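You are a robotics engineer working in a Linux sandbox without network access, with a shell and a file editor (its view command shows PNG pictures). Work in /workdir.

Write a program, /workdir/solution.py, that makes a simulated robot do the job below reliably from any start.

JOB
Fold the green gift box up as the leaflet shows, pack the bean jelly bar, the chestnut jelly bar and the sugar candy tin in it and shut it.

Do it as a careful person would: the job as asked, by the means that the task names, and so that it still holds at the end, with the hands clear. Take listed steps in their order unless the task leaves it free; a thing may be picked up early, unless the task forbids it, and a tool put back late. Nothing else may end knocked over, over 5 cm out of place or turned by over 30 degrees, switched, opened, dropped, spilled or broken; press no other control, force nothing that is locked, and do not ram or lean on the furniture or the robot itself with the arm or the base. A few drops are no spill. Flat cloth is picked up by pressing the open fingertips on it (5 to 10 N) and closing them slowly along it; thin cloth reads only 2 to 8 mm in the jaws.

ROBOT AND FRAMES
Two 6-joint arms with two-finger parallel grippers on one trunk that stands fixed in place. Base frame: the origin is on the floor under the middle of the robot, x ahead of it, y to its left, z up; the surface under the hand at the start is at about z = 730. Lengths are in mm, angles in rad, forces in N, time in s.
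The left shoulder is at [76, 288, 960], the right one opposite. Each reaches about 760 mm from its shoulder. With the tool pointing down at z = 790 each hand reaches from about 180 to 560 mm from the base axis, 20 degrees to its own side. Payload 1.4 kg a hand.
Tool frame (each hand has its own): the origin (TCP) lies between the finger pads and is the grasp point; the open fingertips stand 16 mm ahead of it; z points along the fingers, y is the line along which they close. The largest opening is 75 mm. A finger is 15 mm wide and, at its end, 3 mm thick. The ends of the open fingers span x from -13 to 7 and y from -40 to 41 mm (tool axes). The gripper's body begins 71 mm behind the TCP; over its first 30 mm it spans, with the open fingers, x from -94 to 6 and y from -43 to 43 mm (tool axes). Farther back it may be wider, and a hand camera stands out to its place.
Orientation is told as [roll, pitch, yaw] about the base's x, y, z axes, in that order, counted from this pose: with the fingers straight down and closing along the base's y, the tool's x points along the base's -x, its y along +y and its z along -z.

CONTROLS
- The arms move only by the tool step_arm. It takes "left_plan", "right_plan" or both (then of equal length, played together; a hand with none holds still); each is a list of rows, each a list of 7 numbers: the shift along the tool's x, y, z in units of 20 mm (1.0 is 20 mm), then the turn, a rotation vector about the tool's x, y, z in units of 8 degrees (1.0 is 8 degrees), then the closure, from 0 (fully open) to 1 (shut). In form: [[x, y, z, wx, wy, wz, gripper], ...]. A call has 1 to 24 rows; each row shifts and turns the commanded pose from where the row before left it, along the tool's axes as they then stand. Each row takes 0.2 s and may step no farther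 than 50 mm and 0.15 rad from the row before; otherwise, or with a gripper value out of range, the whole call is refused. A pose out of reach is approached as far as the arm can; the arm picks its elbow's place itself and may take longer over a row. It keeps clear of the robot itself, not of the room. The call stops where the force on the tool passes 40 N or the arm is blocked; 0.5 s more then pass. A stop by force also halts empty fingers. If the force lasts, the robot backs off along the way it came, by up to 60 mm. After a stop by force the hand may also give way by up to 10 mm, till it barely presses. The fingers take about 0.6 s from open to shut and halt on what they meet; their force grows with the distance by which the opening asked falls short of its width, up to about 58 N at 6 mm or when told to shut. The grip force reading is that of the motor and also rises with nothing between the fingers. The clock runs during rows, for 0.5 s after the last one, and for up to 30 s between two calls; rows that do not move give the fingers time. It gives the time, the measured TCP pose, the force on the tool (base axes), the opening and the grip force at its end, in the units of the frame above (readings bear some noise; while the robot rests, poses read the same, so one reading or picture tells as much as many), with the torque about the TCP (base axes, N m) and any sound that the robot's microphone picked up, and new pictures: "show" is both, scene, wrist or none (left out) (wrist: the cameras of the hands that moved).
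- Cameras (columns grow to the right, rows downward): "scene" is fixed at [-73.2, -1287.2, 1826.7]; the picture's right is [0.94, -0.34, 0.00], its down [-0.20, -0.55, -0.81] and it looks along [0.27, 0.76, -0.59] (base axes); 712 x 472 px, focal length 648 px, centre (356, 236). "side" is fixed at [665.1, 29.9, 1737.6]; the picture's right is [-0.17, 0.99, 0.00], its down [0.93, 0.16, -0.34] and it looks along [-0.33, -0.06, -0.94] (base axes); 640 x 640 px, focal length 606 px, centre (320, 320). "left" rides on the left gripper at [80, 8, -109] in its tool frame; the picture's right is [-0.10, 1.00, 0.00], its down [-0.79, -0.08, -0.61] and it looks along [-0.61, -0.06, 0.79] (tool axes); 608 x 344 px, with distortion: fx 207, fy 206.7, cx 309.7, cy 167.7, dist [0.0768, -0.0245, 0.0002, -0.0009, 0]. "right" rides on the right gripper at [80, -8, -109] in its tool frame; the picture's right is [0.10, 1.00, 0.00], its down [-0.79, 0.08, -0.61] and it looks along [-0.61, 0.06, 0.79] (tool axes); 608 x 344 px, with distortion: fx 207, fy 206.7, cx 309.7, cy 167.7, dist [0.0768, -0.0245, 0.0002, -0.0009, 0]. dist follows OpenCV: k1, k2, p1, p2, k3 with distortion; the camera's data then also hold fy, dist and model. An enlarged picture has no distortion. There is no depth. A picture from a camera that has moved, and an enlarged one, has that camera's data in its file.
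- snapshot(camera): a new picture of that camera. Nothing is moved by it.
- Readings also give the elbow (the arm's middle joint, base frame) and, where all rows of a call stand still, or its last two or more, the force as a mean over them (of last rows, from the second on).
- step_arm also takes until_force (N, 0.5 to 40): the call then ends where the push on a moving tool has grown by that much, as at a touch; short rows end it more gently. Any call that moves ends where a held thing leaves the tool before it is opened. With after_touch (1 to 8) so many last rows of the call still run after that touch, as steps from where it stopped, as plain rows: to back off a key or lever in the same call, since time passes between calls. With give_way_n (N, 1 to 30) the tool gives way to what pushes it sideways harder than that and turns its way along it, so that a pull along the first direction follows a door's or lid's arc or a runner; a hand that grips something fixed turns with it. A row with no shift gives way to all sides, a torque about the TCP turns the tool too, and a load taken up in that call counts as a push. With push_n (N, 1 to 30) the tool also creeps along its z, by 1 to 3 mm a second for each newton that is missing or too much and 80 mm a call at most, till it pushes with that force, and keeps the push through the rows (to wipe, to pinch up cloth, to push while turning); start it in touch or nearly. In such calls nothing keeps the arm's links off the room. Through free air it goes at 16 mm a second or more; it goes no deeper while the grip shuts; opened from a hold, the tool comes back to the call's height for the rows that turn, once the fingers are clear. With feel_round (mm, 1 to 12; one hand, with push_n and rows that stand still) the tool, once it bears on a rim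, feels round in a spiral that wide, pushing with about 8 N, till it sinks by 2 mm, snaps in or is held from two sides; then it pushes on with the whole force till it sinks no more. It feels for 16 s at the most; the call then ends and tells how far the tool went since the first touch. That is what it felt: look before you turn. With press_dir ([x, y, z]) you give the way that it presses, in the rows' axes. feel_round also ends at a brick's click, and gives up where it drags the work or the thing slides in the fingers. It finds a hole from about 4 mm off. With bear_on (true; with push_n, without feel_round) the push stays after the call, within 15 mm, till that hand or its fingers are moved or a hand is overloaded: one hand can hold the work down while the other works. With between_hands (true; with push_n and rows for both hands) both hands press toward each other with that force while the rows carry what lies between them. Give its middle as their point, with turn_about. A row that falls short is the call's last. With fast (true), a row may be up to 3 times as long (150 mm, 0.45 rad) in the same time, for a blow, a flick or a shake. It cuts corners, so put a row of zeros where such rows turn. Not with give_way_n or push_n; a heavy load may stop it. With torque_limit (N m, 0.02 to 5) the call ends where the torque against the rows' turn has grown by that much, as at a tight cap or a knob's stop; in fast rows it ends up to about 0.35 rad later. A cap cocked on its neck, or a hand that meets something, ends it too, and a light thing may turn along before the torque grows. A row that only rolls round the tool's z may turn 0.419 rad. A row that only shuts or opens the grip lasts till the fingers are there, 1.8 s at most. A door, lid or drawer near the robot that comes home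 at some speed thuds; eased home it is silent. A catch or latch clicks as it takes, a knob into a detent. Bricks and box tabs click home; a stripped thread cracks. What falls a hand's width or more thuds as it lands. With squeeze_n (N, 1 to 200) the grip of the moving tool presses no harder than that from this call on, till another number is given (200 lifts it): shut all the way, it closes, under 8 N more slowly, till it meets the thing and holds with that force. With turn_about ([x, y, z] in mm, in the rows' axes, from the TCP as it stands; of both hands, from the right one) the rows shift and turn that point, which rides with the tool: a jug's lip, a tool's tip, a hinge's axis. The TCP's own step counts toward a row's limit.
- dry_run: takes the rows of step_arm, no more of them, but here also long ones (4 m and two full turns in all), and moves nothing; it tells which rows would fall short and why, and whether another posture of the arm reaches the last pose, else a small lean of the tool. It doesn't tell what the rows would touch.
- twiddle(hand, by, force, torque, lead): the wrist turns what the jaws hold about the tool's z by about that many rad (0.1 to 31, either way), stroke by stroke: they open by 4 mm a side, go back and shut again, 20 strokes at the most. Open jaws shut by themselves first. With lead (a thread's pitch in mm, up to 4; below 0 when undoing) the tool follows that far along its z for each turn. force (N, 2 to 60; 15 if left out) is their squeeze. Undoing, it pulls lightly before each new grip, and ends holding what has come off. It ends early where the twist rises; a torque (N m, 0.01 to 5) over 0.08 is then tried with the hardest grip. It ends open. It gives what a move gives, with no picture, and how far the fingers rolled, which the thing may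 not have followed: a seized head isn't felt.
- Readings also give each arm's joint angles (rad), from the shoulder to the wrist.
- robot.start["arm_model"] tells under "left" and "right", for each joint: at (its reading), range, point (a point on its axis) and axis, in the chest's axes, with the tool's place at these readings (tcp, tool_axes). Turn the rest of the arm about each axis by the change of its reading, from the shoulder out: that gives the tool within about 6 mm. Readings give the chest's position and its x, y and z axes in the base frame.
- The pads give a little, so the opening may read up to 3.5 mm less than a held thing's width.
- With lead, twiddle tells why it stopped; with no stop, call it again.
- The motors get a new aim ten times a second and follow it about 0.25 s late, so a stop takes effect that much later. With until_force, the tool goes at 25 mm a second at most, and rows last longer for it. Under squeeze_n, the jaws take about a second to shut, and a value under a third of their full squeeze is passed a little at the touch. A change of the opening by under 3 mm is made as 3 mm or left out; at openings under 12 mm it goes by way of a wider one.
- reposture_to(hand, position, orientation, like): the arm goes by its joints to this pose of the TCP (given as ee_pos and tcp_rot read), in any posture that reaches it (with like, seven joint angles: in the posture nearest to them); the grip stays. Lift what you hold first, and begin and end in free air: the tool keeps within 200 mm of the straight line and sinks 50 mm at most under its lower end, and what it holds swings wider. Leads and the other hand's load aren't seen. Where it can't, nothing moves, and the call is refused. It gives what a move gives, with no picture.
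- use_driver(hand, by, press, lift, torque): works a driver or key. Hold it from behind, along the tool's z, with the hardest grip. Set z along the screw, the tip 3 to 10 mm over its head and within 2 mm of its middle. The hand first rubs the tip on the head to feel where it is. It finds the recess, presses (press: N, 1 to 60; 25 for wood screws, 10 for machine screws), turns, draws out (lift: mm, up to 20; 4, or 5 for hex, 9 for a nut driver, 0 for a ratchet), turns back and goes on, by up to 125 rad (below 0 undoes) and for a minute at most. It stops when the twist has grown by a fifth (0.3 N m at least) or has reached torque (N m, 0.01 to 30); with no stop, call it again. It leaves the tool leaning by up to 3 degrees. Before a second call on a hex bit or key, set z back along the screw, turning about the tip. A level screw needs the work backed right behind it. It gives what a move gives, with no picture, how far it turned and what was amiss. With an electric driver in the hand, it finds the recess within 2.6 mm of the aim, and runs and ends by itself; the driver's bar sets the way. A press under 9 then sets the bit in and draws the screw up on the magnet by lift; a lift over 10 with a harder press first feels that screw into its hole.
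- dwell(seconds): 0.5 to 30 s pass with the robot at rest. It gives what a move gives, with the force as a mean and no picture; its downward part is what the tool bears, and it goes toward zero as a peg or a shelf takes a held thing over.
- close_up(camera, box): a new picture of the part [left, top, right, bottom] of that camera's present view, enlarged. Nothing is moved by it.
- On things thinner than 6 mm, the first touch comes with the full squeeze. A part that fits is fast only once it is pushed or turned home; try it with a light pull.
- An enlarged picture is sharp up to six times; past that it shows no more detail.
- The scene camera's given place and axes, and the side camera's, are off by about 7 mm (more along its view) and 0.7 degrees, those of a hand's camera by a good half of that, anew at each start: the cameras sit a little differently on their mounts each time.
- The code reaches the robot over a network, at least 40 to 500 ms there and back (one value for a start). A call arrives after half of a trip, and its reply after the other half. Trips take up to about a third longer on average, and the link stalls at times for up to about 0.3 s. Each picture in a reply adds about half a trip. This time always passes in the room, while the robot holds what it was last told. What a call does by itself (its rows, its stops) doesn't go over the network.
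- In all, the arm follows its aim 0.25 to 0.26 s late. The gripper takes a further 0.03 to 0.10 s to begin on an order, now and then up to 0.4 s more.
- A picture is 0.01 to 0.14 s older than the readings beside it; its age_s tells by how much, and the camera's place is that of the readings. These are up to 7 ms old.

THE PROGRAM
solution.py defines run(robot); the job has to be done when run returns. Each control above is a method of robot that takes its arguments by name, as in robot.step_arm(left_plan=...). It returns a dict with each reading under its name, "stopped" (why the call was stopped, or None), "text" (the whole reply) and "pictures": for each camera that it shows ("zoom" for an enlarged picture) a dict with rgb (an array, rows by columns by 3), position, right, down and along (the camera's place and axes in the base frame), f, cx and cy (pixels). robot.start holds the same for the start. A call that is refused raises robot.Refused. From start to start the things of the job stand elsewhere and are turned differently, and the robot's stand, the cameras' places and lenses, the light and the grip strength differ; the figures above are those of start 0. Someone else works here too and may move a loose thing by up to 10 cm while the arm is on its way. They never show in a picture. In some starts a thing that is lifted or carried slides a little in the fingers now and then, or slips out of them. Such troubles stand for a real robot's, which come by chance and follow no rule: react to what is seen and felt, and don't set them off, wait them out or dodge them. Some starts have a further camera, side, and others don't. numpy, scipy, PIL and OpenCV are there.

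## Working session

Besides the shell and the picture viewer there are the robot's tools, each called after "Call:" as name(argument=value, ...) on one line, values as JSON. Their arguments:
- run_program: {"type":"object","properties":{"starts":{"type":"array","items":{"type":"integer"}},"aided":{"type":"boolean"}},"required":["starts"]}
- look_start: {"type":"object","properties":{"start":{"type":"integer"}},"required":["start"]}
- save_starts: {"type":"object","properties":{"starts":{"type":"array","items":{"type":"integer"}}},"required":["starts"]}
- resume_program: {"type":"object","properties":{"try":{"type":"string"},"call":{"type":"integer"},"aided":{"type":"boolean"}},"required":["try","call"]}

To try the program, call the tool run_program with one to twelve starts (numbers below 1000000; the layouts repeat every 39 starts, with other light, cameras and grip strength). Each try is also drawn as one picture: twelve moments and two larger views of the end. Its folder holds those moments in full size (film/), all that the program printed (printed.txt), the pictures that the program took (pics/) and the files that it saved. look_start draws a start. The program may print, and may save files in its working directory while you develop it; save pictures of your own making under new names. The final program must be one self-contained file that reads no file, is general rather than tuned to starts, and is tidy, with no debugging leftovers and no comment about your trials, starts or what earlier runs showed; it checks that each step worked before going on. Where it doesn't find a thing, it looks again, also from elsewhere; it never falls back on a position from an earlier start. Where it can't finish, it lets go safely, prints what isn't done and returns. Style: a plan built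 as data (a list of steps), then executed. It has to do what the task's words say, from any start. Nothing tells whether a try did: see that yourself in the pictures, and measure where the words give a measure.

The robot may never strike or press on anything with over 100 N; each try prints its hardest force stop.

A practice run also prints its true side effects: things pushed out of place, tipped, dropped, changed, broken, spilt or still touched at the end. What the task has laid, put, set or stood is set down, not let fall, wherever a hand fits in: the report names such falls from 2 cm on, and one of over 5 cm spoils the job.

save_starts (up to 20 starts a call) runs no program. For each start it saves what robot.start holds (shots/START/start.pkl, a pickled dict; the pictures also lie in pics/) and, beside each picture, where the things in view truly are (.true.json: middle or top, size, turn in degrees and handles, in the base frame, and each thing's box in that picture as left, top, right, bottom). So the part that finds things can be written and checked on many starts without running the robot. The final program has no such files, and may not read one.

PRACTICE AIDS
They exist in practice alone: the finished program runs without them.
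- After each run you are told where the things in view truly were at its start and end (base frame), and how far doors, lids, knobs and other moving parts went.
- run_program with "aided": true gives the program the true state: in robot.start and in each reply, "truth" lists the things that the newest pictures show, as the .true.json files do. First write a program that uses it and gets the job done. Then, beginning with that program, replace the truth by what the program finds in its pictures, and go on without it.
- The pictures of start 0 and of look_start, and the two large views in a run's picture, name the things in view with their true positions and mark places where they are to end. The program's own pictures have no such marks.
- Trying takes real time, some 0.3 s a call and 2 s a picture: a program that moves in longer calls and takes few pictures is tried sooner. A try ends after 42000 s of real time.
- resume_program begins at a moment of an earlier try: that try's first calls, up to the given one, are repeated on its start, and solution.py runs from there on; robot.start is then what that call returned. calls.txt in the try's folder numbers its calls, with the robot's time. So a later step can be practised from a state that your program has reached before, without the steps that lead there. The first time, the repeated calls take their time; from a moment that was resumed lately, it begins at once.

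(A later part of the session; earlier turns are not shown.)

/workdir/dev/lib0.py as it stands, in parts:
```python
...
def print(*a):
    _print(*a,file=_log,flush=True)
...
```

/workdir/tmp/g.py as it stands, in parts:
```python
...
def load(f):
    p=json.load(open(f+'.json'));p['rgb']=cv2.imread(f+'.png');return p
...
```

View /workdir/tmp/a.png

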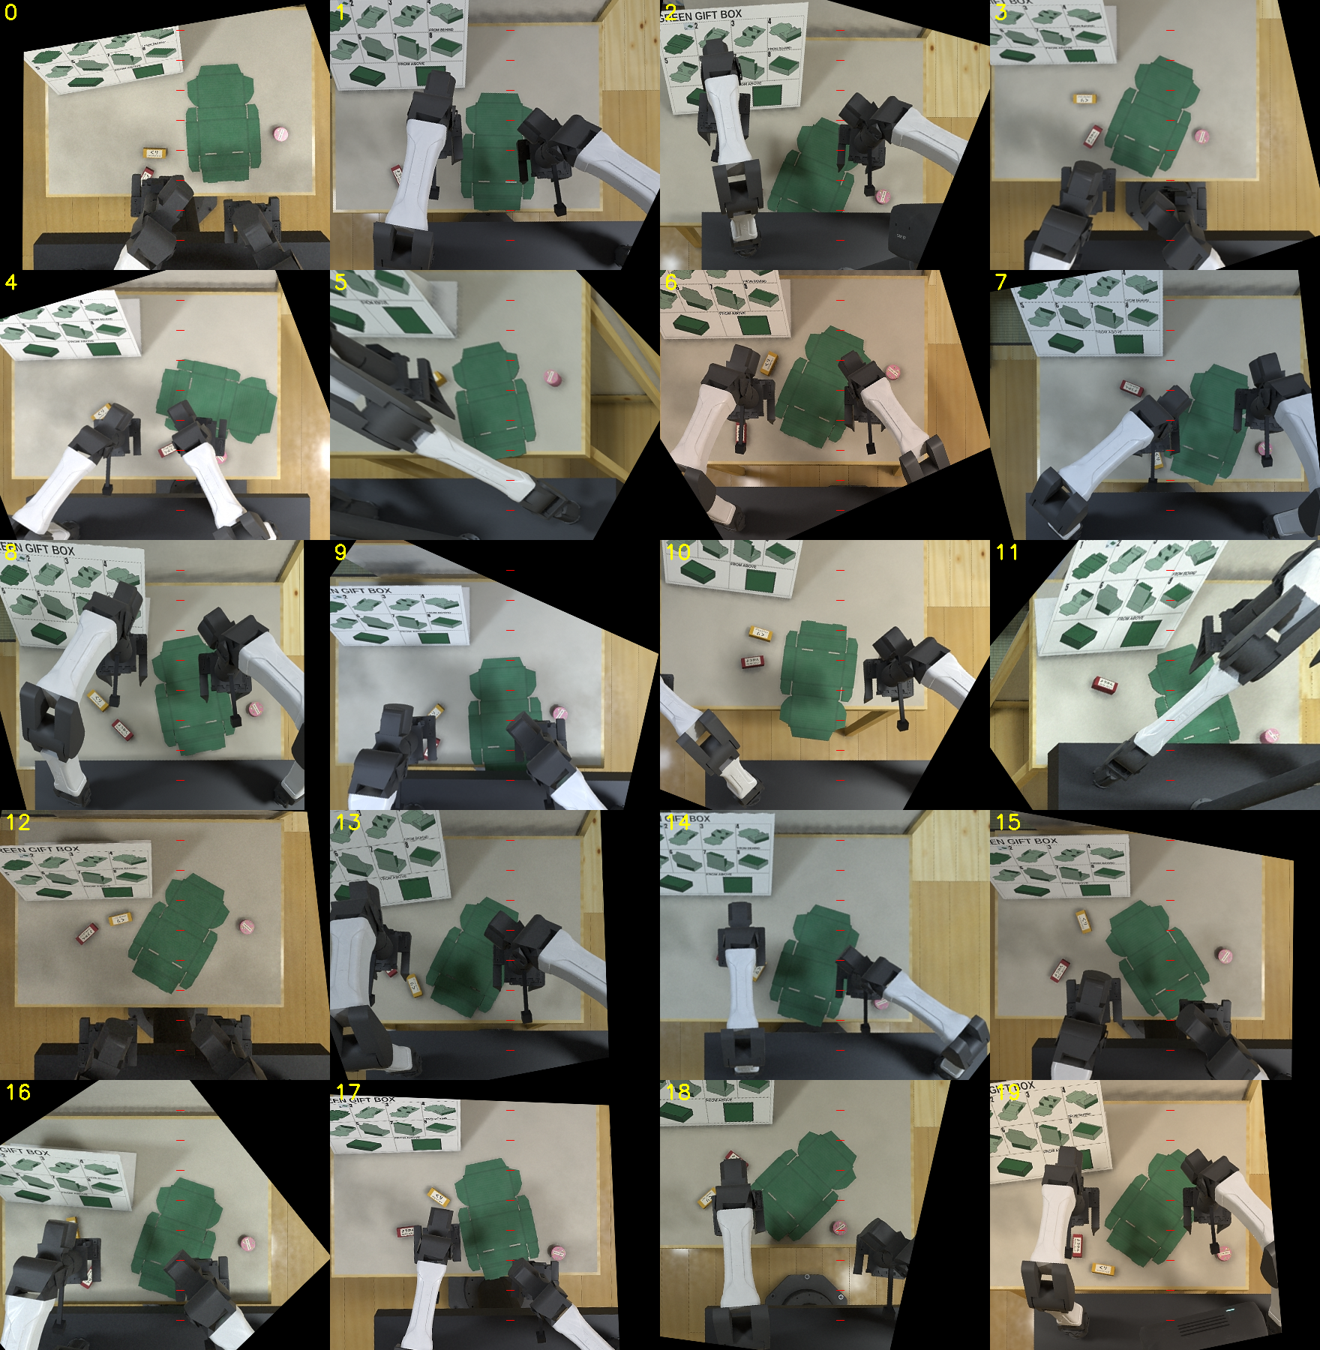

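```bash
mkdir -p /workdir/src; cd /workdir; cat > src/a_geom.py <<'EOF'
import cv2
import numpy as np
from scipy.spatial.transform import Rotation

# ---------------------------------------------------------------- geometry

TABLE = 730.0
HANDS = {"left": 1, "right": -1}
DOWN = np.diag([-1.0, 1.0, -1.0])


def vec(*values):
    return np.array(values, float)


def unit(v):
    return v / np.linalg.norm(v, axis=-1, keepdims=True)


def turn(rotvec):
    return Rotation.from_rotvec(rotvec).as_matrix()


def rotvec(matrix):
    return Rotation.from_matrix(matrix).as_rotvec()


def rx(deg):
    return turn([np.radians(deg), 0, 0])


def ry(deg):
    return turn([0, np.radians(deg), 0])


def rz(deg):
    return turn([0, 0, np.radians(deg)])


def wrap(deg, period=360.0):
    return (deg + period / 2) % period - period / 2


def frame(p=(0, 0, 0), R=np.eye(3)):
    T = np.eye(4)
    T[:3, :3], T[:3, 3] = R, p
    return T


def inverse(T):
    return frame(-T[:3, :3].T @ T[:3, 3], T[:3, :3].T)


def carry(T, points):
    return np.asarray(points, float) @ T[:3, :3].T + T[:3, 3]


def about(point, R):
    return frame(point - R @ point, R)


def inside(polygon, points):
    """Which of the plane points lie within the polygon."""
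    a, b = polygon, np.roll(polygon, -1, 0)
    x, y = points[:, :1], points[:, 1:2]
    spans = (a[:, 1] > y) != (b[:, 1] > y)
    cross = a[:, 0] + (y - a[:, 1]) * (b[:, 0] - a[:, 0]) / (b[:, 1] - a[:, 1] + 1e-12)
    return (spans & (x < cross)).sum(1) % 2 == 1


EOF
cat > src/c_blank.py <<'EOF'
# ---------------------------------------------------------------- the blank
# Box frame: origin on the table under the middle of the floor panel, u toward the lid, v to the left.

CARD = 3.0


def mirrored(half):
    return half + [(u, -v) for u, v in reversed(half)]


def blank_panels():
    """name -> (parent, point on the crease, axis about which it folds up, outline)"""
    panels = {
        "floor": (None, (0, 0), (0, 1), mirrored([(-59.1, 81.5), (59.2, 81.5)])),
        "front wall": ("floor", (-59.1, 0), (0, 1), mirrored([(-100, 83), (-59.1, 83)])),
        "wall top": ("front wall", (-100, 0), (0, 1), mirrored([(-106.9, 78.8), (-100, 79.2)])),
        "inner wall": ("wall top", (-106.9, 0), (0, 1), mirrored(
            [(-146.3, 27), (-149.3, 30), (-149.3, 60), (-146.3, 63.5), (-146.3, 75.7), (-106.9, 78.8)])),
        "back wall": ("floor", (59.2, 0), (0, -1), mirrored([(59.2, 81.5), (100, 81.5)])),
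        "lid": ("back wall", (100, 0), (0, -1), mirrored([(100, 77), (208.7, 77)])),
        "lid flap": ("lid", (208.7, 0), (0, -1), mirrored([(208.7, 72.2), (241.3, 60.8)])),
    }
    for name, s in HANDS.items():
        pairs = {
            " side": ("floor", (0, 81.5), (s, 0), [(-55.8, 81.5), (-55.8, 122.7), (55.8, 122.7), (55.8, 81.5)]),
            " front ear": (name + " side", (-55.8, 100), (0, 1),
                           [(-55.8, 84.8), (-109, 84.8), (-109, 110.2), (-89.8, 120.5), (-55.8, 120.5)]),
            " back ear": (name + " side", (55.8, 100), (0, -1),
                          [(55.8, 120.5), (84.4, 120.5), (103.9, 110.3), (103.9, 84.8), (55.8, 84.8)]),
            " lid wing": ("lid", (150, 77), (s, 0),
                          [(107.3, 77), (108, 83.2), (111.2, 88.5), (119.5, 96.8), (130.2, 103.7),
                           (142.8, 110), (189, 110), (202.4, 77)]),
        }
        for part, (parent, (u, v), axis, outline) in pairs.items():
            panels[name + part] = (parent, (u, s * v), axis, [(a, s * b) for a, b in outline])
    return {name: (parent, vec(*point, CARD / 2), vec(*axis, 0), np.array(outline, float))
            for name, (parent, point, axis, outline) in panels.items()}


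PANELS = blank_panels()
NAMES = list(PANELS)
CREASES = NAMES[1:]


def lineage(name):
    return [] if name == "floor" else [name] + lineage(PANELS[name][0])


def panel_frames(box, folds):
    """Where each panel's flat coordinates lie, given the box's frame and the folds in degrees."""
    frames = {"floor": box}
    for name in CREASES:
        parent, point, axis, _ = PANELS[name]
        frames[name] = frames[parent] @ about(point, turn(axis * np.radians(folds[name])))
    return frames


def cut_edges(spacing=3.0):
    """Points along the cut edges of the blank: their panels, flat places and outward normals."""
    owners, places, normals = [], [], []
    for index, name in enumerate(NAMES):
        outline = PANELS[name][3]
        for a, b in zip(outline, np.roll(outline, -1, 0)):
            count = int(np.linalg.norm(b - a) / spacing)
            if count < 2:
                continue
            points = a + np.outer((np.arange(count) + 0.5) / count, b - a)
            normal = unit(vec(a[1] - b[1], b[0] - a[0]))
            if inside(outline, (a + b)[None] / 2 + 0.5 * normal)[0]:
                normal = -normal
            cut = ~np.any([inside(panel[3], points + 0.5 * normal) for panel in PANELS.values()], 0)
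            owners += [index] * cut.sum()
            places += list(points[cut])
            normals += [normal] * cut.sum()
    return np.array(owners), np.array(places), np.array(normals)


EDGE_PANEL, EDGE_PLACE, EDGE_NORMAL = cut_edges()


EOF
cat > tmp/vis0.py <<'EOF'
class View:
    """A picture without distortion, with its camera's frame as it was read."""
    def __init__(s, pic):
        rgb = pic["rgb"]
        s.f, s.c = vec(pic["f"], pic.get("fy", pic["f"])), vec(pic["cx"], pic["cy"])
        if pic.get("dist") is not None:
            K = np.array([[s.f[0],0,s.c[0]],[0,s.f[1],s.c[1]],[0,0,1]])
            maps = cv2.initUndistortRectifyMap(K, np.array(pic["dist"],float), None, K, rgb.shape[1::-1], cv2.CV_32FC1)
            s.valid = cv2.remap(np.ones(rgb.shape[:2],np.uint8), *maps, cv2.INTER_NEAREST)
            rgb = cv2.remap(rgb, *maps, cv2.INTER_LINEAR)
        else: s.valid=np.ones(rgb.shape[:2],np.uint8)
        s.valid=cv2.erode(s.valid,np.ones((5,5),np.uint8),borderValue=0)
        s.rgb = rgb
        s.read = frame(pic["position"], Rotation.from_matrix(np.array([pic["right"], pic["down"], pic["along"]]).T).as_matrix())
        f = cv2.GaussianBlur(rgb.astype(np.float32),(0,0),0.7)
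        s.excess = f[...,1]-f[...,0]
        s.green = s.excess/(f[...,1]+f[...,0]+12)
        s.maps=np.dstack([s.excess,s.green,s.valid.astype(np.float32)])
    def project(s, P): return P[...,:2]/np.maximum(P[...,2:],1)*s.f+s.c
    def rays(s, px): return np.c_[(px-s.c)/s.f, np.ones(len(px))]

def first_hit(frames, rays):
    """frames: panel->camera.  depth of nearest green face along rays"""
    depth=np.full(len(rays),np.inf)
    for name,T in frames.items():
        I=inverse(T); o=I[:3,3]; d=rays@I[:3,:3].T
        t=((CARD if o[2]>CARD/2 else 0)-o[2])/(d[:,2]+1e-12)
        hit=(t>0)&inside(PANELS[name][3],o[:2]+t[:,None]*d[:,:2])
        depth=np.where(hit,np.minimum(depth,t),depth)
    return depth

def match(view, frames, reach):
    Ts=np.array([frames[n] for n in NAMES])[EDGE_PANEL]
    R,p=Ts[:,:3,:3],Ts[:,:3,3]
    up=-np.einsum('ni,ni->n',R[:,:,2],p)>CARD/2
    P=np.einsum('nij,nj->ni',R,np.c_[EDGE_PLACE,up*CARD])+p
    N=np.einsum('nij,nj->ni',R[:,:,:2],EDGE_NORMAL)
    Z=R[:,:,2]*np.where(up,1,-1)[:,None]
    px=view.project(P)
    t=view.project(P+np.cross(N,Z))-px
    n=unit(t[:,::-1]*[1,-1]+1e-9)
    out=((view.project(P+N)-px)*n).sum(1)
    n*=np.sign(out)[:,None]
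    rim=((view.project(P-CARD*Z)-px)*n).sum(1)
    H,W=view.valid.shape
    ok=(P[:,2]>20)&(px>0).all(1)&(px<[W,H]).all(1)&(np.abs(out)>0.15)
    idx=np.flatnonzero(ok)
    own=first_hit(frames,view.rays(px[idx]))>P[idx,2]-1
    beyond=first_hit(frames,view.rays(px[idx]+3.5*n[idx]))
    idx=idx[own&(np.isinf(beyond)|((rim[idx]>1.5)&(beyond>P[idx,2]+8)))]
    if not len(idx): return idx,P[idx],px[idx],n[idx],np.zeros(0),np.zeros(0,bool)
    P,px,n=P[idx],px[idx],n[idx]
    s=np.arange(-reach-2,reach+2.1,0.5)
    g=(px[:,None]+s[None,:,None]*n[:,None]).astype(np.float32)
    m=cv2.remap(view.maps,g[...,0],g[...,1],cv2.INTER_LINEAR)
    e,gr,va=m[...,0],m[...,1],m[...,2]
    drop=e[:,2:-6]-e[:,6:-2]
    good=(gr[:,:-8]>0.13)&(gr[:,8:]<0.6*gr[:,:-8])&(va[:,:-8]>0.99)&(va[:,8:]>0.99)&(drop>3)
    s=s[4:-4]
    good[:,1:-1]&=(drop[:,1:-1]>=drop[:,:-2])&(drop[:,1:-1]>=drop[:,2:]);good[:,[0,-1]]=False
    k=np.where(good,np.abs(s),1e3).argmin(1).clip(1,len(s)-2);r=np.arange(len(k))
    a,b,c=drop[r,k-1],drop[r,k],drop[r,k+1]
    off=s[k]+0.25*(a-c)/np.minimum(a-2*b+c,-1e-6)
    return idx,P,px,n,off,good[r,k]

def dpix(view,P,n):
    """gradient of normal pixel offset wrt camera-frame point"""
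    g=n*view.f/P[:,2:]
    return np.c_[g,-(g*P[:,:2]).sum(1)/P[:,2]]

def fit_cam(view,box,folds,cam):
    W=panel_frames(box,folds)
    for reach in (30,30,24,20,16,12,8,6,4,3,3):
        I=inverse(cam)
        idx,P,px,n,off,ok=match(view,{k:I@T for k,T in W.items()},reach)
        g=dpix(view,P,n)[ok];J=np.c_[g,np.cross(P[ok],g)];r=off[ok]
        d=np.zeros(6)
        for it in range(4):
            sc=max(0.4,reach/6) ; w=1/(1+((r-J@d)/sc)**2)/sc**2
            Hs=J.T@(J*w[:,None])
            d=np.linalg.solve(Hs+np.diag([1/3**2]*3+[1/.05**2]*3),J.T@(w*r))
        cam=cam@inverse(frame(d[:3],turn(d[3:])))
    return cam,Hs,(idx,P,px,n,off,ok)
EOF
cat > tmp/cal1.py <<'EOF'
import json,glob,pickle,sys
for f in ('src/a_geom.py','src/c_blank.py','tmp/vis0.py'): exec(open(f).read())
np.set_printoptions(precision=1,suppress=True,linewidth=170)
out={};ims=[]
for s in (17,12,3):
    tr=json.load(open(glob.glob(f'shots/{s}/pics/*side.true.json')[0]));b=tr['things'][0]
    box=frame((*b['centre'][:2],730),rz(b['yaw']+90));folds=dict.fromkeys(CREASES,0.)
    fs=sorted(glob.glob(f'runs/016_start{s}/pics/*_left.json'))[1:]
    views=[]
    for f in fs:
        pic=json.load(open(f));pic['rgb']=cv2.imread(f[:-4]+'png')[...,::-1].copy();views.append(View(pic))
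    dark=(np.max([v.rgb.max(2) for v in views],0)<110)&(np.max([v.green for v in views],0)<0.12)
    dark=cv2.dilate(dark.astype(np.uint8),np.ones((7,7),np.uint8))>0
    out[s]=[]
    for v in views:
        v.maps[dark,2]=0
        cam,Hs,(idx,P,px,n,off,ok)=fit_cam(v,box,folds,v.read)
        D=cam@inverse(v.read)
        print(s,len(idx),ok.sum(),'rms %.2f mean %.2f'%(np.sqrt(np.mean(off[ok]**2)),off[ok].mean()),'dp',cam[:3,3]-v.read[:3,3],'dr',np.degrees(rotvec(D[:3,:3])))
        out[s].append((v.read,cam,Hs,idx[ok],px[ok]+n[ok]*off[ok,None],n[ok]))
        im=v.rgb.copy()
        for q,o in zip(px,ok): cv2.circle(im,tuple(np.round(q).astype(int)),1,(255,255,0) if o else (255,0,0),-1)
        ims.append(im)
pickle.dump(out,open('tmp/cal.pkl','wb'))
cv2.imwrite('tmp/a.png',np.vstack([np.hstack(ims[i:i+2]) for i in (0,2,4)])[...,::-1])
EOF
time python3 tmp/cal1.py
```

```text
17 418 240 rms 0.31 mean 0.00 dp [26.5  8.  11.7] dr [5.1 5.7 2.6]
17 325 220 rms 0.27 mean -0.01 dp [20.3 13.   2.6] dr [4.1 7.6 1.8]
17 270 214 rms 0.19 mean 0.00 dp [17.6 13.4  5.8] dr [4.  7.2 2.1]
17 380 289 rms 0.29 mean 0.02 dp [14.4  9.   8.1] dr [3.4 7.9 1.9]
17 281 230 rms 0.17 mean -0.01 dp [22.6 14.7  4.2] dr [4.7 6.9 2.3]
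17 247 219 rms 0.25 mean -0.01 dp [16.6  9.7  3. ] dr [1.8 8.5 2. ]
17 285 228 rms 0.25 mean -0.01 dp [12.4 10.8  4.2] dr [2.7 8.  1.9]
17 416 267 rms 0.27 mean -0.01 dp [28.2  7.8 11.8] dr [5.5 5.4 2.5]
17 308 219 rms 0.38 mean -0.03 dp [24.4 18.5  3.1] dr [6.2 5.3 2.3]
17 359 264 rms 0.24 mean -0.02 dp [28.2 12.6  8.3] dr [6.4 4.8 2.3]
17 337 273 rms 0.28 mean 0.02 dp [12.8 10.2  9.4] dr [2.8 7.9 2.3]
17 414 290 rms 0.29 mean -0.01 dp [22.8 10.7  8.4] dr [4.9 6.2 2. ]
17 233 185 rms 0.19 mean -0.01 dp [14.2 16.9  0.2] dr [5.  6.9 1.7]
17 242 211 rms 0.16 mean -0.00 dp [10.9 14.9  1.2] dr [4.1 7.8 2. ]
17 393 173 rms 0.27 mean -0.00 dp [28.2  9.3 10.8] dr [2.8 7.6 2.5]
17 415 308 rms 0.29 mean 0.02 dp [13.4 10.7 -0.6] dr [2.5 6.9 2.3]
17 245 158 rms 0.19 mean 0.01 dp [21.6 14.7  8.4] dr [4.4 6.2 2.5]
17 219 177 rms 0.25 mean -0.02 dp [13.8 18.7  0.9] dr [4.5 6.7 2.5]
17 321 218 rms 0.20 mean -0.00 dp [13.8  9.6  5.2] dr [2.5 8.1 1.8]
17 272 153 rms 0.79 mean -0.29 dp [20.3 12.6 -1.7] dr [4.9 7.5 1.8]
17 205 171 rms 0.23 mean 0.00 dp [11.7 19.   0.5] dr [4.3 7.5 2.1]
17 230 217 rms 0.18 mean -0.00 dp [10.  14.9 -3.5] dr [4.1 7.5 1.5]
12 412 225 rms 0.27 mean -0.05 dp [-0.2  1.9 -2.4] dr [-0.1 -0.1 -0.7]
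12 317 246 rms 0.34 mean -0.06 dp [-2.   1.4 -3.8] dr [ 1.  -0.7 -0.5]
12 256 226 rms 0.23 mean -0.01 dp [-1.9  4.2 -2.3] dr [ 0.6 -0.3 -0.6]
12 337 223 rms 0.36 mean -0.04 dp [-1.4  2.4 -3.1] dr [ 0.1 -0.7 -0.4]
12 326 260 rms 0.30 mean -0.05 dp [-1.7  3.5 -3.4] dr [ 0.8 -0.2 -0.8]
12 211 195 rms 0.27 mean 0.02 dp [-2.8  3.  -2.3] dr [ 0.9 -0.3 -0.1]
12 265 219 rms 0.28 mean -0.01 dp [-3.9  2.4 -1.8] dr [ 0.7 -0.4 -0.6]
12 326 252 rms 0.29 mean -0.03 dp [-1.6  1.3 -5. ] dr [ 1.2 -0.2 -0.9]
12 315 246 rms 0.32 mean -0.04 dp [ 1.5  2.4 -3.8] dr [ 0.8 -0.1 -0.8]
12 295 211 rms 0.27 mean -0.02 dp [ 0.4  7.  -1.8] dr [-0.1 -0.6  0.2]
12 353 215 rms 0.31 mean -0.02 dp [ 0.   2.8 -2.4] dr [ 0.5  0.3 -1. ]
12 284 231 rms 0.20 mean -0.04 dp [-0.8  2.5 -4. ] dr [ 0.6 -0.6 -0.7]
12 254 220 rms 0.24 mean 0.01 dp [-1.4  1.5 -3. ] dr [ 0.3 -0.5 -0.6]
12 409 277 rms 0.29 mean -0.01 dp [ 0.2  1.5 -2.1] dr [-0.1  0.4 -0.8]
12 299 228 rms 0.38 mean -0.01 dp [-4.5  2.  -2.5] dr [ 0.6 -0.7 -0.6]
12 235 176 rms 0.23 mean 0.01 dp [-1.8  3.2 -4.9] dr [ 0.9 -0.8 -0.6]
12 247 200 rms 0.30 mean -0.01 dp [ 1.5  4.  -3.1] dr [ 0.2 -0.2 -0.5]
12 252 215 rms 0.25 mean -0.00 dp [-2.   1.4 -4.2] dr [ 0.6 -0.5 -0.7]
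12 225 192 rms 0.26 mean -0.00 dp [ 0.6  3.4 -2.8] dr [ 0.4 -0.3 -0.6]
12 284 206 rms 0.32 mean 0.00 dp [-2.1  3.9 -3.7] dr [ 0.8 -0.5 -0.5]
12 427 230 rms 0.31 mean -0.00 dp [ 2.3  2.6 -1.9] dr [ 0.5  0.8 -0.6]
12 288 237 rms 0.27 mean -0.02 dp [-0.5  3.1 -3.6] dr [ 0.4 -0.4 -0.6]
3 408 266 rms 0.29 mean -0.02 dp [-9.6 -0.5 -9.5] dr [-1.8 -2.3 -1.6]
3 309 263 rms 0.30 mean -0.04 dp [-8.7 -3.5 -8.4] dr [-0.1 -4.1 -1.3]
3 253 229 rms 0.22 mean -0.02 dp [-8.4 -0.5 -7.9] dr [-0.4 -3.1 -1.4]
3 325 256 rms 0.32 mean -0.04 dp [ -5.7  -1.8 -10.3] dr [-0.8 -4.4 -1.3]
3 308 271 rms 0.30 mean -0.04 dp [-9.9 -2.2 -8. ] dr [-0.7 -3.  -1.5]
3 212 198 rms 0.29 mean 0.02 dp [-9.2 -0.1 -7.7] dr [ 0.8 -4.1 -0.9]
3 261 239 rms 0.24 mean -0.02 dp [-6.9  0.3 -7. ] dr [ 0.4 -3.9 -1.2]
3 409 315 rms 0.26 mean -0.02 dp [-10.3  -0.7  -9.1] dr [-1.9 -2.1 -1.4]
3 326 265 rms 0.34 mean -0.03 dp [-9.  -4.5 -8.7] dr [-1.  -1.8 -1.4]
3 309 259 rms 0.34 mean -0.06 dp [-5.9 -0.8 -8.4] dr [-1.6 -1.8 -1.5]
3 311 273 rms 0.25 mean -0.03 dp [ 6.5 -0.4  2.7] dr [-1.6 -7.6 -1. ]
3 356 246 rms 0.30 mean -0.01 dp [-12.8   7.2 -15.2] dr [ 0.1 -0.6 -1.4]
3 261 237 rms 0.21 mean -0.01 dp [-2.5 -3.5 -6.7] dr [-0.8 -3.9 -1.4]
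3 208 193 rms 0.21 mean 0.01 dp [ 1.9 -3.9  2.3] dr [-2.  -6.2 -1.4]
3 410 303 rms 0.25 mean -0.00 dp [-4.9  0.4 -7.1] dr [-0.6 -2.3 -1.7]
3 200 156 rms 0.27 mean 0.01 dp [-9.3 -0.2 -8.5] dr [-1.1 -2.1 -1.1]
3 291 242 rms 0.28 mean -0.01 dp [-6.9 -0.3 -8.1] dr [ 0.2 -4.4 -1.2]
3 228 187 rms 0.29 mean -0.01 dp [-9.1 -3.1 -8.6] dr [-0.5 -4.4 -1.4]
3 225 203 rms 0.18 mean 0.00 dp [-0.3 -0.1 -7.1] dr [-1.1 -3.6 -1.2]
3 216 199 rms 0.21 mean -0.01 dp [-1.2 -2.7 -4. ] dr [-0.5 -4.1 -1.3]
3 211 196 rms 0.20 mean -0.00 dp [-0.3 -1.5 -4.3] dr [-1.1 -3.8 -1.1]
3 266 230 rms 0.26 mean -0.02 dp [-8.2 -1.9 -8.1] dr [ 0.1 -3.8 -1.4]
real	0m3.654s
user	0m3.582s
sys	0m0.228s
```

View /workdir/tmp/a.png

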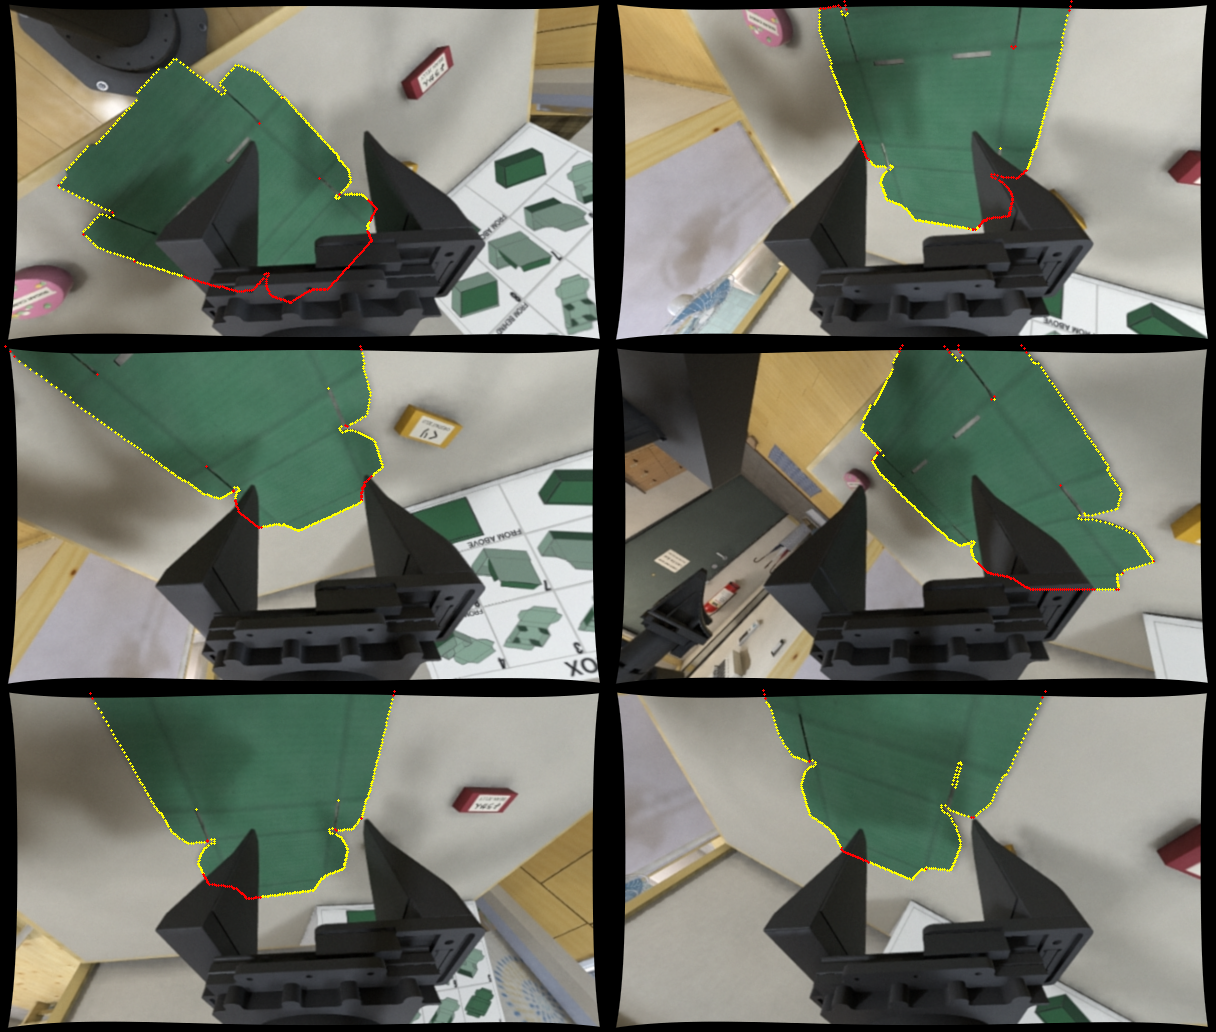

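```bash
cd /workdir; cat > src/b_arm.py <<'EOF'
# ---------------------------------------------------------------- the arms

UPPER_ARM, FOREARM, WRIST, BEND = 264.0, 252.24, 74.0, np.radians(13.76)
TOOL = vec(44, 0, 166.3)
JOINT_LOW = np.radians([-140, -86, 5, -86, -86, -116])
JOINT_HIGH = np.radians([140, 116, 173, 86, 86, 116])
STIFFNESS = vec(80, 80, 80, 10, 10, 10) * 1000.0


def arm_chain(hand, q):
    """The tool's frame, and a point on each joint's axis with that axis."""
    heading = turn([0, 0, q[0]])
    pitch = q[1] + q[2] + q[3]
    along = lambda angle: heading @ vec(np.sin(angle), 0, np.cos(angle))
    foot = vec(60, 300 * HANDS[hand], 960)
    shoulder = foot + 20 * heading[:, 0]
    elbow = shoulder + UPPER_ARM * along(q[1])
    cuff = elbow + FOREARM * along(q[1] + q[2] - BEND)
    wrist = cuff + WRIST * along(pitch)
    R4 = heading @ turn([0, pitch - np.pi, 0])
    R5 = R4 @ turn([q[4], 0, 0])
    R = R5 @ turn([0, 0, q[5]]) @ DOWN
    points = np.array([foot, shoulder, elbow, cuff, wrist, wrist])
    axes = np.array([heading[:, 2], heading[:, 1], heading[:, 1], heading[:, 1], R4[:, 0], R5[:, 2]])
    return frame(wrist + R @ TOOL, R), points, axes


def forward(hand, q):
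    return arm_chain(hand, q)[0]


def backward(hand, T):
    w = carry(T, -TOOL) - vec(60, 300 * HANDS[hand], 960)
    heading = np.arctan2(w[1], w[0])
    pitch, q4, q5 = Rotation.from_matrix(turn([0, 0, -heading]) @ T[:3, :3] @ DOWN).as_euler("YXZ")
    pitch += np.pi
    r, z = np.hypot(w[0], w[1]) - 20 - WRIST * np.sin(pitch), w[2] - WRIST * np.cos(pitch)
    elbow = np.arccos(np.clip((r * r + z * z - UPPER_ARM ** 2 - FOREARM ** 2) / (2 * UPPER_ARM * FOREARM), -1, 1))
    shoulder = np.arctan2(r, z) - np.arctan2(FOREARM * np.sin(elbow), UPPER_ARM + FOREARM * np.cos(elbow))
    return vec(heading, shoulder, elbow + BEND, pitch - shoulder - elbow - BEND, q4, q5)


EOF
cat > tmp/cal2.py <<'EOF'
import json,glob,pickle,sys
for f in ('src/a_geom.py','src/b_arm.py','src/c_blank.py'): exec(open(f).read())
from scipy.optimize import least_squares
np.set_printoptions(precision=2,suppress=True,linewidth=170)
out=pickle.load(open('tmp/cal.pkl','rb'))
for s in (17,12,3):
    st=pickle.load(open(f'shots/{s}/start.pkl','rb'));pic=st['pictures']['left']
    T=frame(st['left_ee_pos'],Rotation.from_euler('xyz',st['left_tcp_rot']).as_matrix()@DOWN)
    C=frame(pic["position"], Rotation.from_matrix(np.array([pic["right"], pic["down"], pic["along"]]).T).as_matrix())
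    M=inverse(T)@C;print(M[:3])
    data=[(backward('left',rd@inverse(M)),cam,np.linalg.cholesky(Hs).T) for rd,cam,Hs,*_ in out[s]]
    def grav(q):
        T,P,X=arm_chain('left',q)
        ms=[((P[1]+P[2])/2,1.2,2),((P[2]+P[3])/2,0.9,3),((P[3]+P[4])/2,0.45,4),(carry(T,(-44,0,-150)),0.35,5),(carry(T,(-40,0,-90)),0.6,6)]
        tau=np.zeros(6)
        for c,m,k in ms: tau[:k]+=(np.cross(X,c-P)@vec(0,0,-9.81*m))[:k]/1000
        return tau
    for mode in (0,1,2):
        def pred(x,q):
            tau=grav(q)
            dq=x[:6]+(mode>0)*x[15:21]*tau+(mode>1)*x[21:27]*np.tanh(tau/0.03)
            return frame((x[12],x[13],0))@about(vec(400,0,0),turn([0,0,x[14]]))@forward('left',q+dq)@M@frame(x[6:9],turn(x[9:12]))
        sig=np.r_[[.1]*6,[3]*3,[.01]*3,.5,.5,.006,[.02]*6,[.01]*6]
        def res(x):
            r=[]
            for q,cam,L in data:
                D=inverse(pred(x,q))@cam
                r.append(L@np.r_[D[:3,3],rotvec(D[:3,:3])]/5)
            return np.r_[np.concatenate(r),x/sig]
        f=least_squares(res,np.zeros(27),x_scale=sig,loss='soft_l1')
        x=f.x
        e=np.array([carry(cam@inverse(M),(0,0,16))-carry(pred(x,q)@inverse(M),(0,0,16)) for q,cam,L in data])
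        print(s,mode,'cost %.0f'%f.cost,'off',np.degrees(x[:6]),'mount',x[6:9],np.degrees(x[9:12]),'sag',np.degrees(x[15:21]),'play',np.degrees(x[21:]),'tip err med',np.median(abs(e),0))
EOF
time python3 tmp/cal2.py
```

```text
[[  -0.1    -0.79   -0.61   79.8 ]
 [   1.     -0.08   -0.06    8.34]
 [   0.     -0.61    0.79 -109.96]]
17 0 cost 277 off [ 1.38  1.34  0.47  6.76 -0.98  0.96] mount [0.2  5.04 0.75] [-0.18  0.27  0.17] sag [0. 0. 0. 0. 0. 0.] play [0. 0. 0. 0. 0. 0.] tip err med [1.07 0.83 0.88]
17 1 cost 207 off [ 1.81  1.32 -3.09  7.7  -1.16  0.96] mount [0.03 1.31 4.24] [-0.17  0.42  0.29] sag [-0.    0.01  0.48  0.69  0.84  0.67] play [0. 0. 0. 0. 0. 0.] tip err med [0.63 0.97 0.88]
17 2 cost 194 off [ 1.75  1.33 -3.07  7.78 -1.15  0.97] mount [0.05 1.18 3.66] [-0.3   0.42  0.28] sag [0.   0.02 0.47 0.92 0.36 0.05] play [-0.    0.01 -0.03 -0.14  0.08  0.43] tip err med [0.53 0.87 0.9 ]
[[  -0.1    -0.79   -0.61   79.6 ]
 [   1.     -0.08   -0.06    7.62]
 [  -0.     -0.61    0.79 -109.97]]
12 0 cost 143 off [ 0.26  0.24  0.69 -0.44  0.16 -1.1 ] mount [-0.98  0.31 -1.21] [-0.46 -0.09  0.04] sag [0. 0. 0. 0. 0. 0.] play [0. 0. 0. 0. 0. 0.] tip err med [0.9  1.04 0.61]
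12 1 cost 131 off [ 0.27  0.49 -0.63 -0.53  0.11 -1.25] mount [-1.31  1.01 -1.56] [-0.44 -0.07  0.08] sag [ 0.   -0.01  0.28 -0.01 -0.65 -0.02] play [0. 0. 0. 0. 0. 0.] tip err med [0.99 0.91 0.56]
12 2 cost 124 off [ 0.27  0.55 -0.86 -0.57  0.12 -1.31] mount [-1.56  1.11 -1.84] [-0.39 -0.08  0.09] sag [ 0.   -0.02  0.32 -0.02  0.4   0.  ] play [-0.    0.01 -0.01  0.01 -0.21  0.01] tip err med [0.92 0.85 0.49]
[[  -0.1    -0.79   -0.61   81.  ]
 [   1.     -0.08   -0.06    7.6 ]
 [   0.     -0.61    0.79 -109.92]]
3 0 cost 518 off [-0.55 -0.31  1.06 -3.78  0.45 -2.69] mount [-0.26 -3.69 -1.84] [-0.32 -0.5  -0.27] sag [0. 0. 0. 0. 0. 0.] play [0. 0. 0. 0. 0. 0.] tip err med [0.96 1.07 0.82]
3 1 cost 516 off [-0.69 -1.22  2.1  -3.97  0.51 -2.77] mount [ 0.13 -4.04 -1.32] [-0.33 -0.53 -0.34] sag [-0.    0.06 -0.14  0.27  0.27  0.73] play [0. 0. 0. 0. 0. 0.] tip err med [1.23 1.2  0.79]
3 2 cost 456 off [-0.58 -0.34  3.58 -3.87  0.41 -2.59] mount [-1.13 -4.96 -1.78] [-0.43 -0.43 -0.14] sag [-0.   -0.02 -0.51 -1.15  0.16  0.05] play [-0.   -0.    0.03  0.72  0.03  0.77] tip err med [0.96 1.05 0.89]
real	0m35.799s
user	0m35.925s
sys	0m0.044s
```

```bash
cd /workdir; cat > tmp/cal2.py <<'EOF'
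import json,glob,pickle,sys
for f in ('src/a_geom.py','src/b_arm.py','src/c_blank.py'): exec(open(f).read())
from scipy.optimize import least_squares
np.set_printoptions(precision=2,suppress=True,linewidth=200)
out=pickle.load(open('tmp/cal.pkl','rb'))
def grav(q):
    T,P,X=arm_chain('left',q)
    ms=[((P[1]+P[2])/2,1.2,2),((P[2]+P[3])/2,0.9,3),((P[3]+P[4])/2,0.45,4),(carry(T,(-44,0,-150)),0.35,5),(carry(T,(-40,0,-90)),0.6,6)]
    tau=np.zeros(6)
    for c,m,k in ms: tau[:k]+=(np.cross(X,c-P)@vec(0,0,-9.81*m))[:k]/1000
    return tau
for s in (17,12,3):
    st=pickle.load(open(f'shots/{s}/start.pkl','rb'));pic=st['pictures']['left']
    T=frame(st['left_ee_pos'],Rotation.from_euler('xyz',st['left_tcp_rot']).as_matrix()@DOWN)
    C=frame(pic["position"], Rotation.from_matrix(np.array([pic["right"], pic["down"], pic["along"]]).T).as_matrix())
    M=inverse(T)@C
    data=[(backward('left',rd@inverse(M)),cam,np.linalg.cholesky(Hs).T) for rd,cam,Hs,*_ in out[s]]
    data=[d+(grav(d[0]),) for d in data]
    print('tcp err true-read',np.array([carry(cam@inverse(M),(0,0,0))-forward('left',q)[:3,3] for q,cam,L,t in data]).T.round(0))
    for mode in (0,1,2):
        def pred(x,q,tau):
            dq=x[:6]+(mode==1)*x[15:21]*tau
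            T=forward('left',q+dq)
            if mode==2:
                T[:3,3]+=x[15]*50*(forward('left',q)[:3,3]-T[:3,3])
            return frame(x[12:15])@T@M@frame(x[6:9],turn(x[9:12]))
        sig=np.r_[[.1]*6,[5]*3,[.01]*3,20,20,20,[.02]*6]
        def res(x):
            r=[]
            for q,cam,L,t in data:
                D=inverse(pred(x,q,t))@cam
                r.append(L@np.r_[D[:3,3],rotvec(D[:3,:3])]/5)
            return np.r_[np.concatenate(r),x/sig]
        f=least_squares(res,np.zeros(21),x_scale=sig,loss='soft_l1',max_nfev=25)
        x=f.x
        e=np.array([carry(cam@inverse(M),(0,0,16))-carry(pred(x,q,t)@inverse(M),(0,0,16)) for q,cam,L,t in data])
        print(s,mode,'cost %.0f'%f.cost,'off',np.degrees(x[:6]),'mount',x[6:9],np.degrees(x[9:12]),'base',x[12:15],'sag',np.degrees(x[15:21]),'tip err med',np.median(abs(e),0))
EOF
time python3 tmp/cal2.py
```

```text
tcp err true-read [[ 15.   9.   8.   8.  10.   4.   4.  17.  16.  20.   6.  12.  10.   4.  13.   5.  11.   7.   6.  13.   7.   6.]
 [ 21.  23.  23.  15.  26.  16.  18.  22.  30.  28.  15.  22.  24.  21.  16.  14.  24.  24.  16.  22.  24.  20.]
 [  5. -12.  -9.  -5.  -5. -13. -13.   7.  -2.  -2.  -0.  -3. -16. -10.   6.  -2.   4.  -1. -11. -20.  -9. -18.]]
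17 0 cost 205 off [ 1.11  0.33 -0.2   8.28 -1.12  1.03] mount [0.14 5.94 0.47] [-0.12  0.33  0.23] base [ 30.56   1.48 -10.09] sag [0. 0. 0. 0. 0. 0.] tip err med [1.27 0.85 0.82]
17 1 cost 155 off [ 1.19 -0.32 -1.89  8.01 -1.14  0.92] mount [0.01 2.37 3.68] [-0.15  0.38  0.26] base [29.62  1.67 -4.96] sag [0.   0.08 0.37 0.64 0.96 0.58] tip err med [0.79 1.16 0.86]
17 2 cost 177 off [ 0.91  1.46 -1.04  7.75 -1.25  1.27] mount [-0.79  8.21  0.27] [0.05 0.53 0.38] base [32.28  1.86 -6.33] sag [-0.29  0.    0.    0.    0.    0.  ] tip err med [1.42 0.89 1.18]
tcp err true-read [[ 0. -1. -2. -1. -1. -2. -4. -1.  1.  2. -1. -2. -2. -2. -4. -2.  1. -3. -0. -2.  0. -1.]
 [ 1.  2.  4.  2.  3.  4.  2.  1.  3.  7.  2.  2.  2.  2.  2.  3.  4.  1.  4.  4.  3.  3.]
 [-2. -3. -2. -3. -3. -2. -2. -4. -4. -1. -3. -5. -3. -2. -2. -4. -4. -5. -4. -3. -3. -4.]]
12 0 cost 142 off [ 0.39  0.18  0.83 -0.48  0.15 -1.17] mount [-1.27  0.33 -1.45] [-0.48 -0.04  0.02] base [ 0.3  -1.43 -0.04] sag [0. 0. 0. 0. 0. 0.] tip err med [1.01 0.94 0.59]
12 1 cost 130 off [ 0.54  0.5  -0.55 -0.64  0.12 -1.32] mount [-1.43  0.96 -1.59] [-0.44 -0.04  0.04] base [-1.24 -1.99  0.62] sag [ 0.   -0.01  0.28 -0.01 -0.63 -0.02] tip err med [0.91 0.94 0.52]
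12 2 cost 138 off [ 0.33  0.09  0.26  0.13 -0.05 -1.06] mount [-2.2   0.9  -1.27] [-0.41  0.01  0.13] base [ 0.65 -3.85 -0.82] sag [-1.37  0.    0.    0.    0.    0.  ] tip err med [1.3  0.84 0.7 ]
tcp err true-read [[ -5.  -4.  -5.  -3.  -5.  -4.  -4.  -6.  -6.  -4.  14. -13.  -2.   6.  -4.  -6.  -4.  -6.   1.  -1.   1.  -4.]
 [ -6.  -6.  -4.  -4.  -6.  -1.  -2.  -6.  -8.  -6.  -3.   5.  -6.  -7.  -0.  -3.  -2.  -6.  -2.  -4.  -3.  -5.]
 [ -6.  -1.  -2.  -4.  -3.   0.   1.  -7.  -6.  -5.  11. -14.  -1.  10.  -7.  -6.  -1.   0.  -4.   0.  -1.  -0.]]
3 0 cost 496 off [ 1.01  0.6   1.67 -5.41  0.56 -2.64] mount [ 0.46 -4.01 -1.34] [-0.26 -0.57 -0.36] base [-16.32  -8.74   9.45] sag [0. 0. 0. 0. 0. 0.] tip err med [1.13 1.33 0.73]
3 1 cost 485 off [ 0.97  5.87 -1.19 -7.34  0.5  -2.62] mount [-0.63 -7.99  1.27] [-0.37 -0.46 -0.25] base [-21.52  -5.12  31.34] sag [-0.   -0.24  0.4   0.07  0.47  0.7 ] tip err med [1.43 0.83 0.65]
3 2 cost 496 off [ 0.99  0.55  1.61 -5.29  0.56 -2.61] mount [ 0.31 -4.2  -1.33] [-0.28 -0.56 -0.34] base [-16.49  -8.67   9.27] sag [-0.03  0.    0.    0.    0.    0.  ] tip err med [1.13 1.29 0.67]
real	0m10.088s
user	0m10.117s
sys	0m0.068s
```

```bash
cd /workdir
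cat > tmp/t.py <<'EOF'
import json,glob,pickle,sys
for f in ('src/a_geom.py','src/b_arm.py','src/c_blank.py','tmp/vis0.py'): exec(open(f).read())
ims=[]
for s in (17,12,3):
    fs=sorted(glob.glob(f'runs/016_start{s}/pics/*_left.json'))[1:]
    vs=[]
    for f in fs:
        pic=json.load(open(f));pic['rgb']=cv2.imread(f[:-4]+'png')[...,::-1].copy();vs.append(View(pic))
    st=pickle.load(open(f'shots/{s}/start.pkl','rb'))
    T=frame(st['left_ee_pos'],Rotation.from_euler('xyz',st['left_tcp_rot']).as_matrix()@DOWN)
    M=inverse(T)@View(st['pictures']['left']).read
    im=np.mean([v.rgb for v in vs],0);im=np.clip(im*1.8,0,255).astype(np.uint8)
    k=3;im=cv2.resize(im,None,fx=k,fy=k,interpolation=cv2.INTER_CUBIC)
    for P in [(x,y*w,z) for y in (-1,1) for x,w,z in ((7,37.5,16),(-5,37.5,16),(7,40,16),(7,37.5,0),(7,37.5,-20),(7,37.5,-57),(7,62,-57))]:
        q=vs[0].project(carry(inverse(M),P));cv2.circle(im,tuple(np.round((q+.5)*k).astype(int)),2,(255,0,0),-1)
    ims.append(im[110*k:290*k,130*k:500*k]);print(vs[0].f,vs[0].c)
cv2.imwrite('tmp/a.png',np.vstack(ims)[...,::-1])
EOF
python3 tmp/t.py
```

```text
[207.  206.7] [309.7 167.7]
[207.  206.7] [309.7 167.7]
[207.  206.7] [309.7 167.7]
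```

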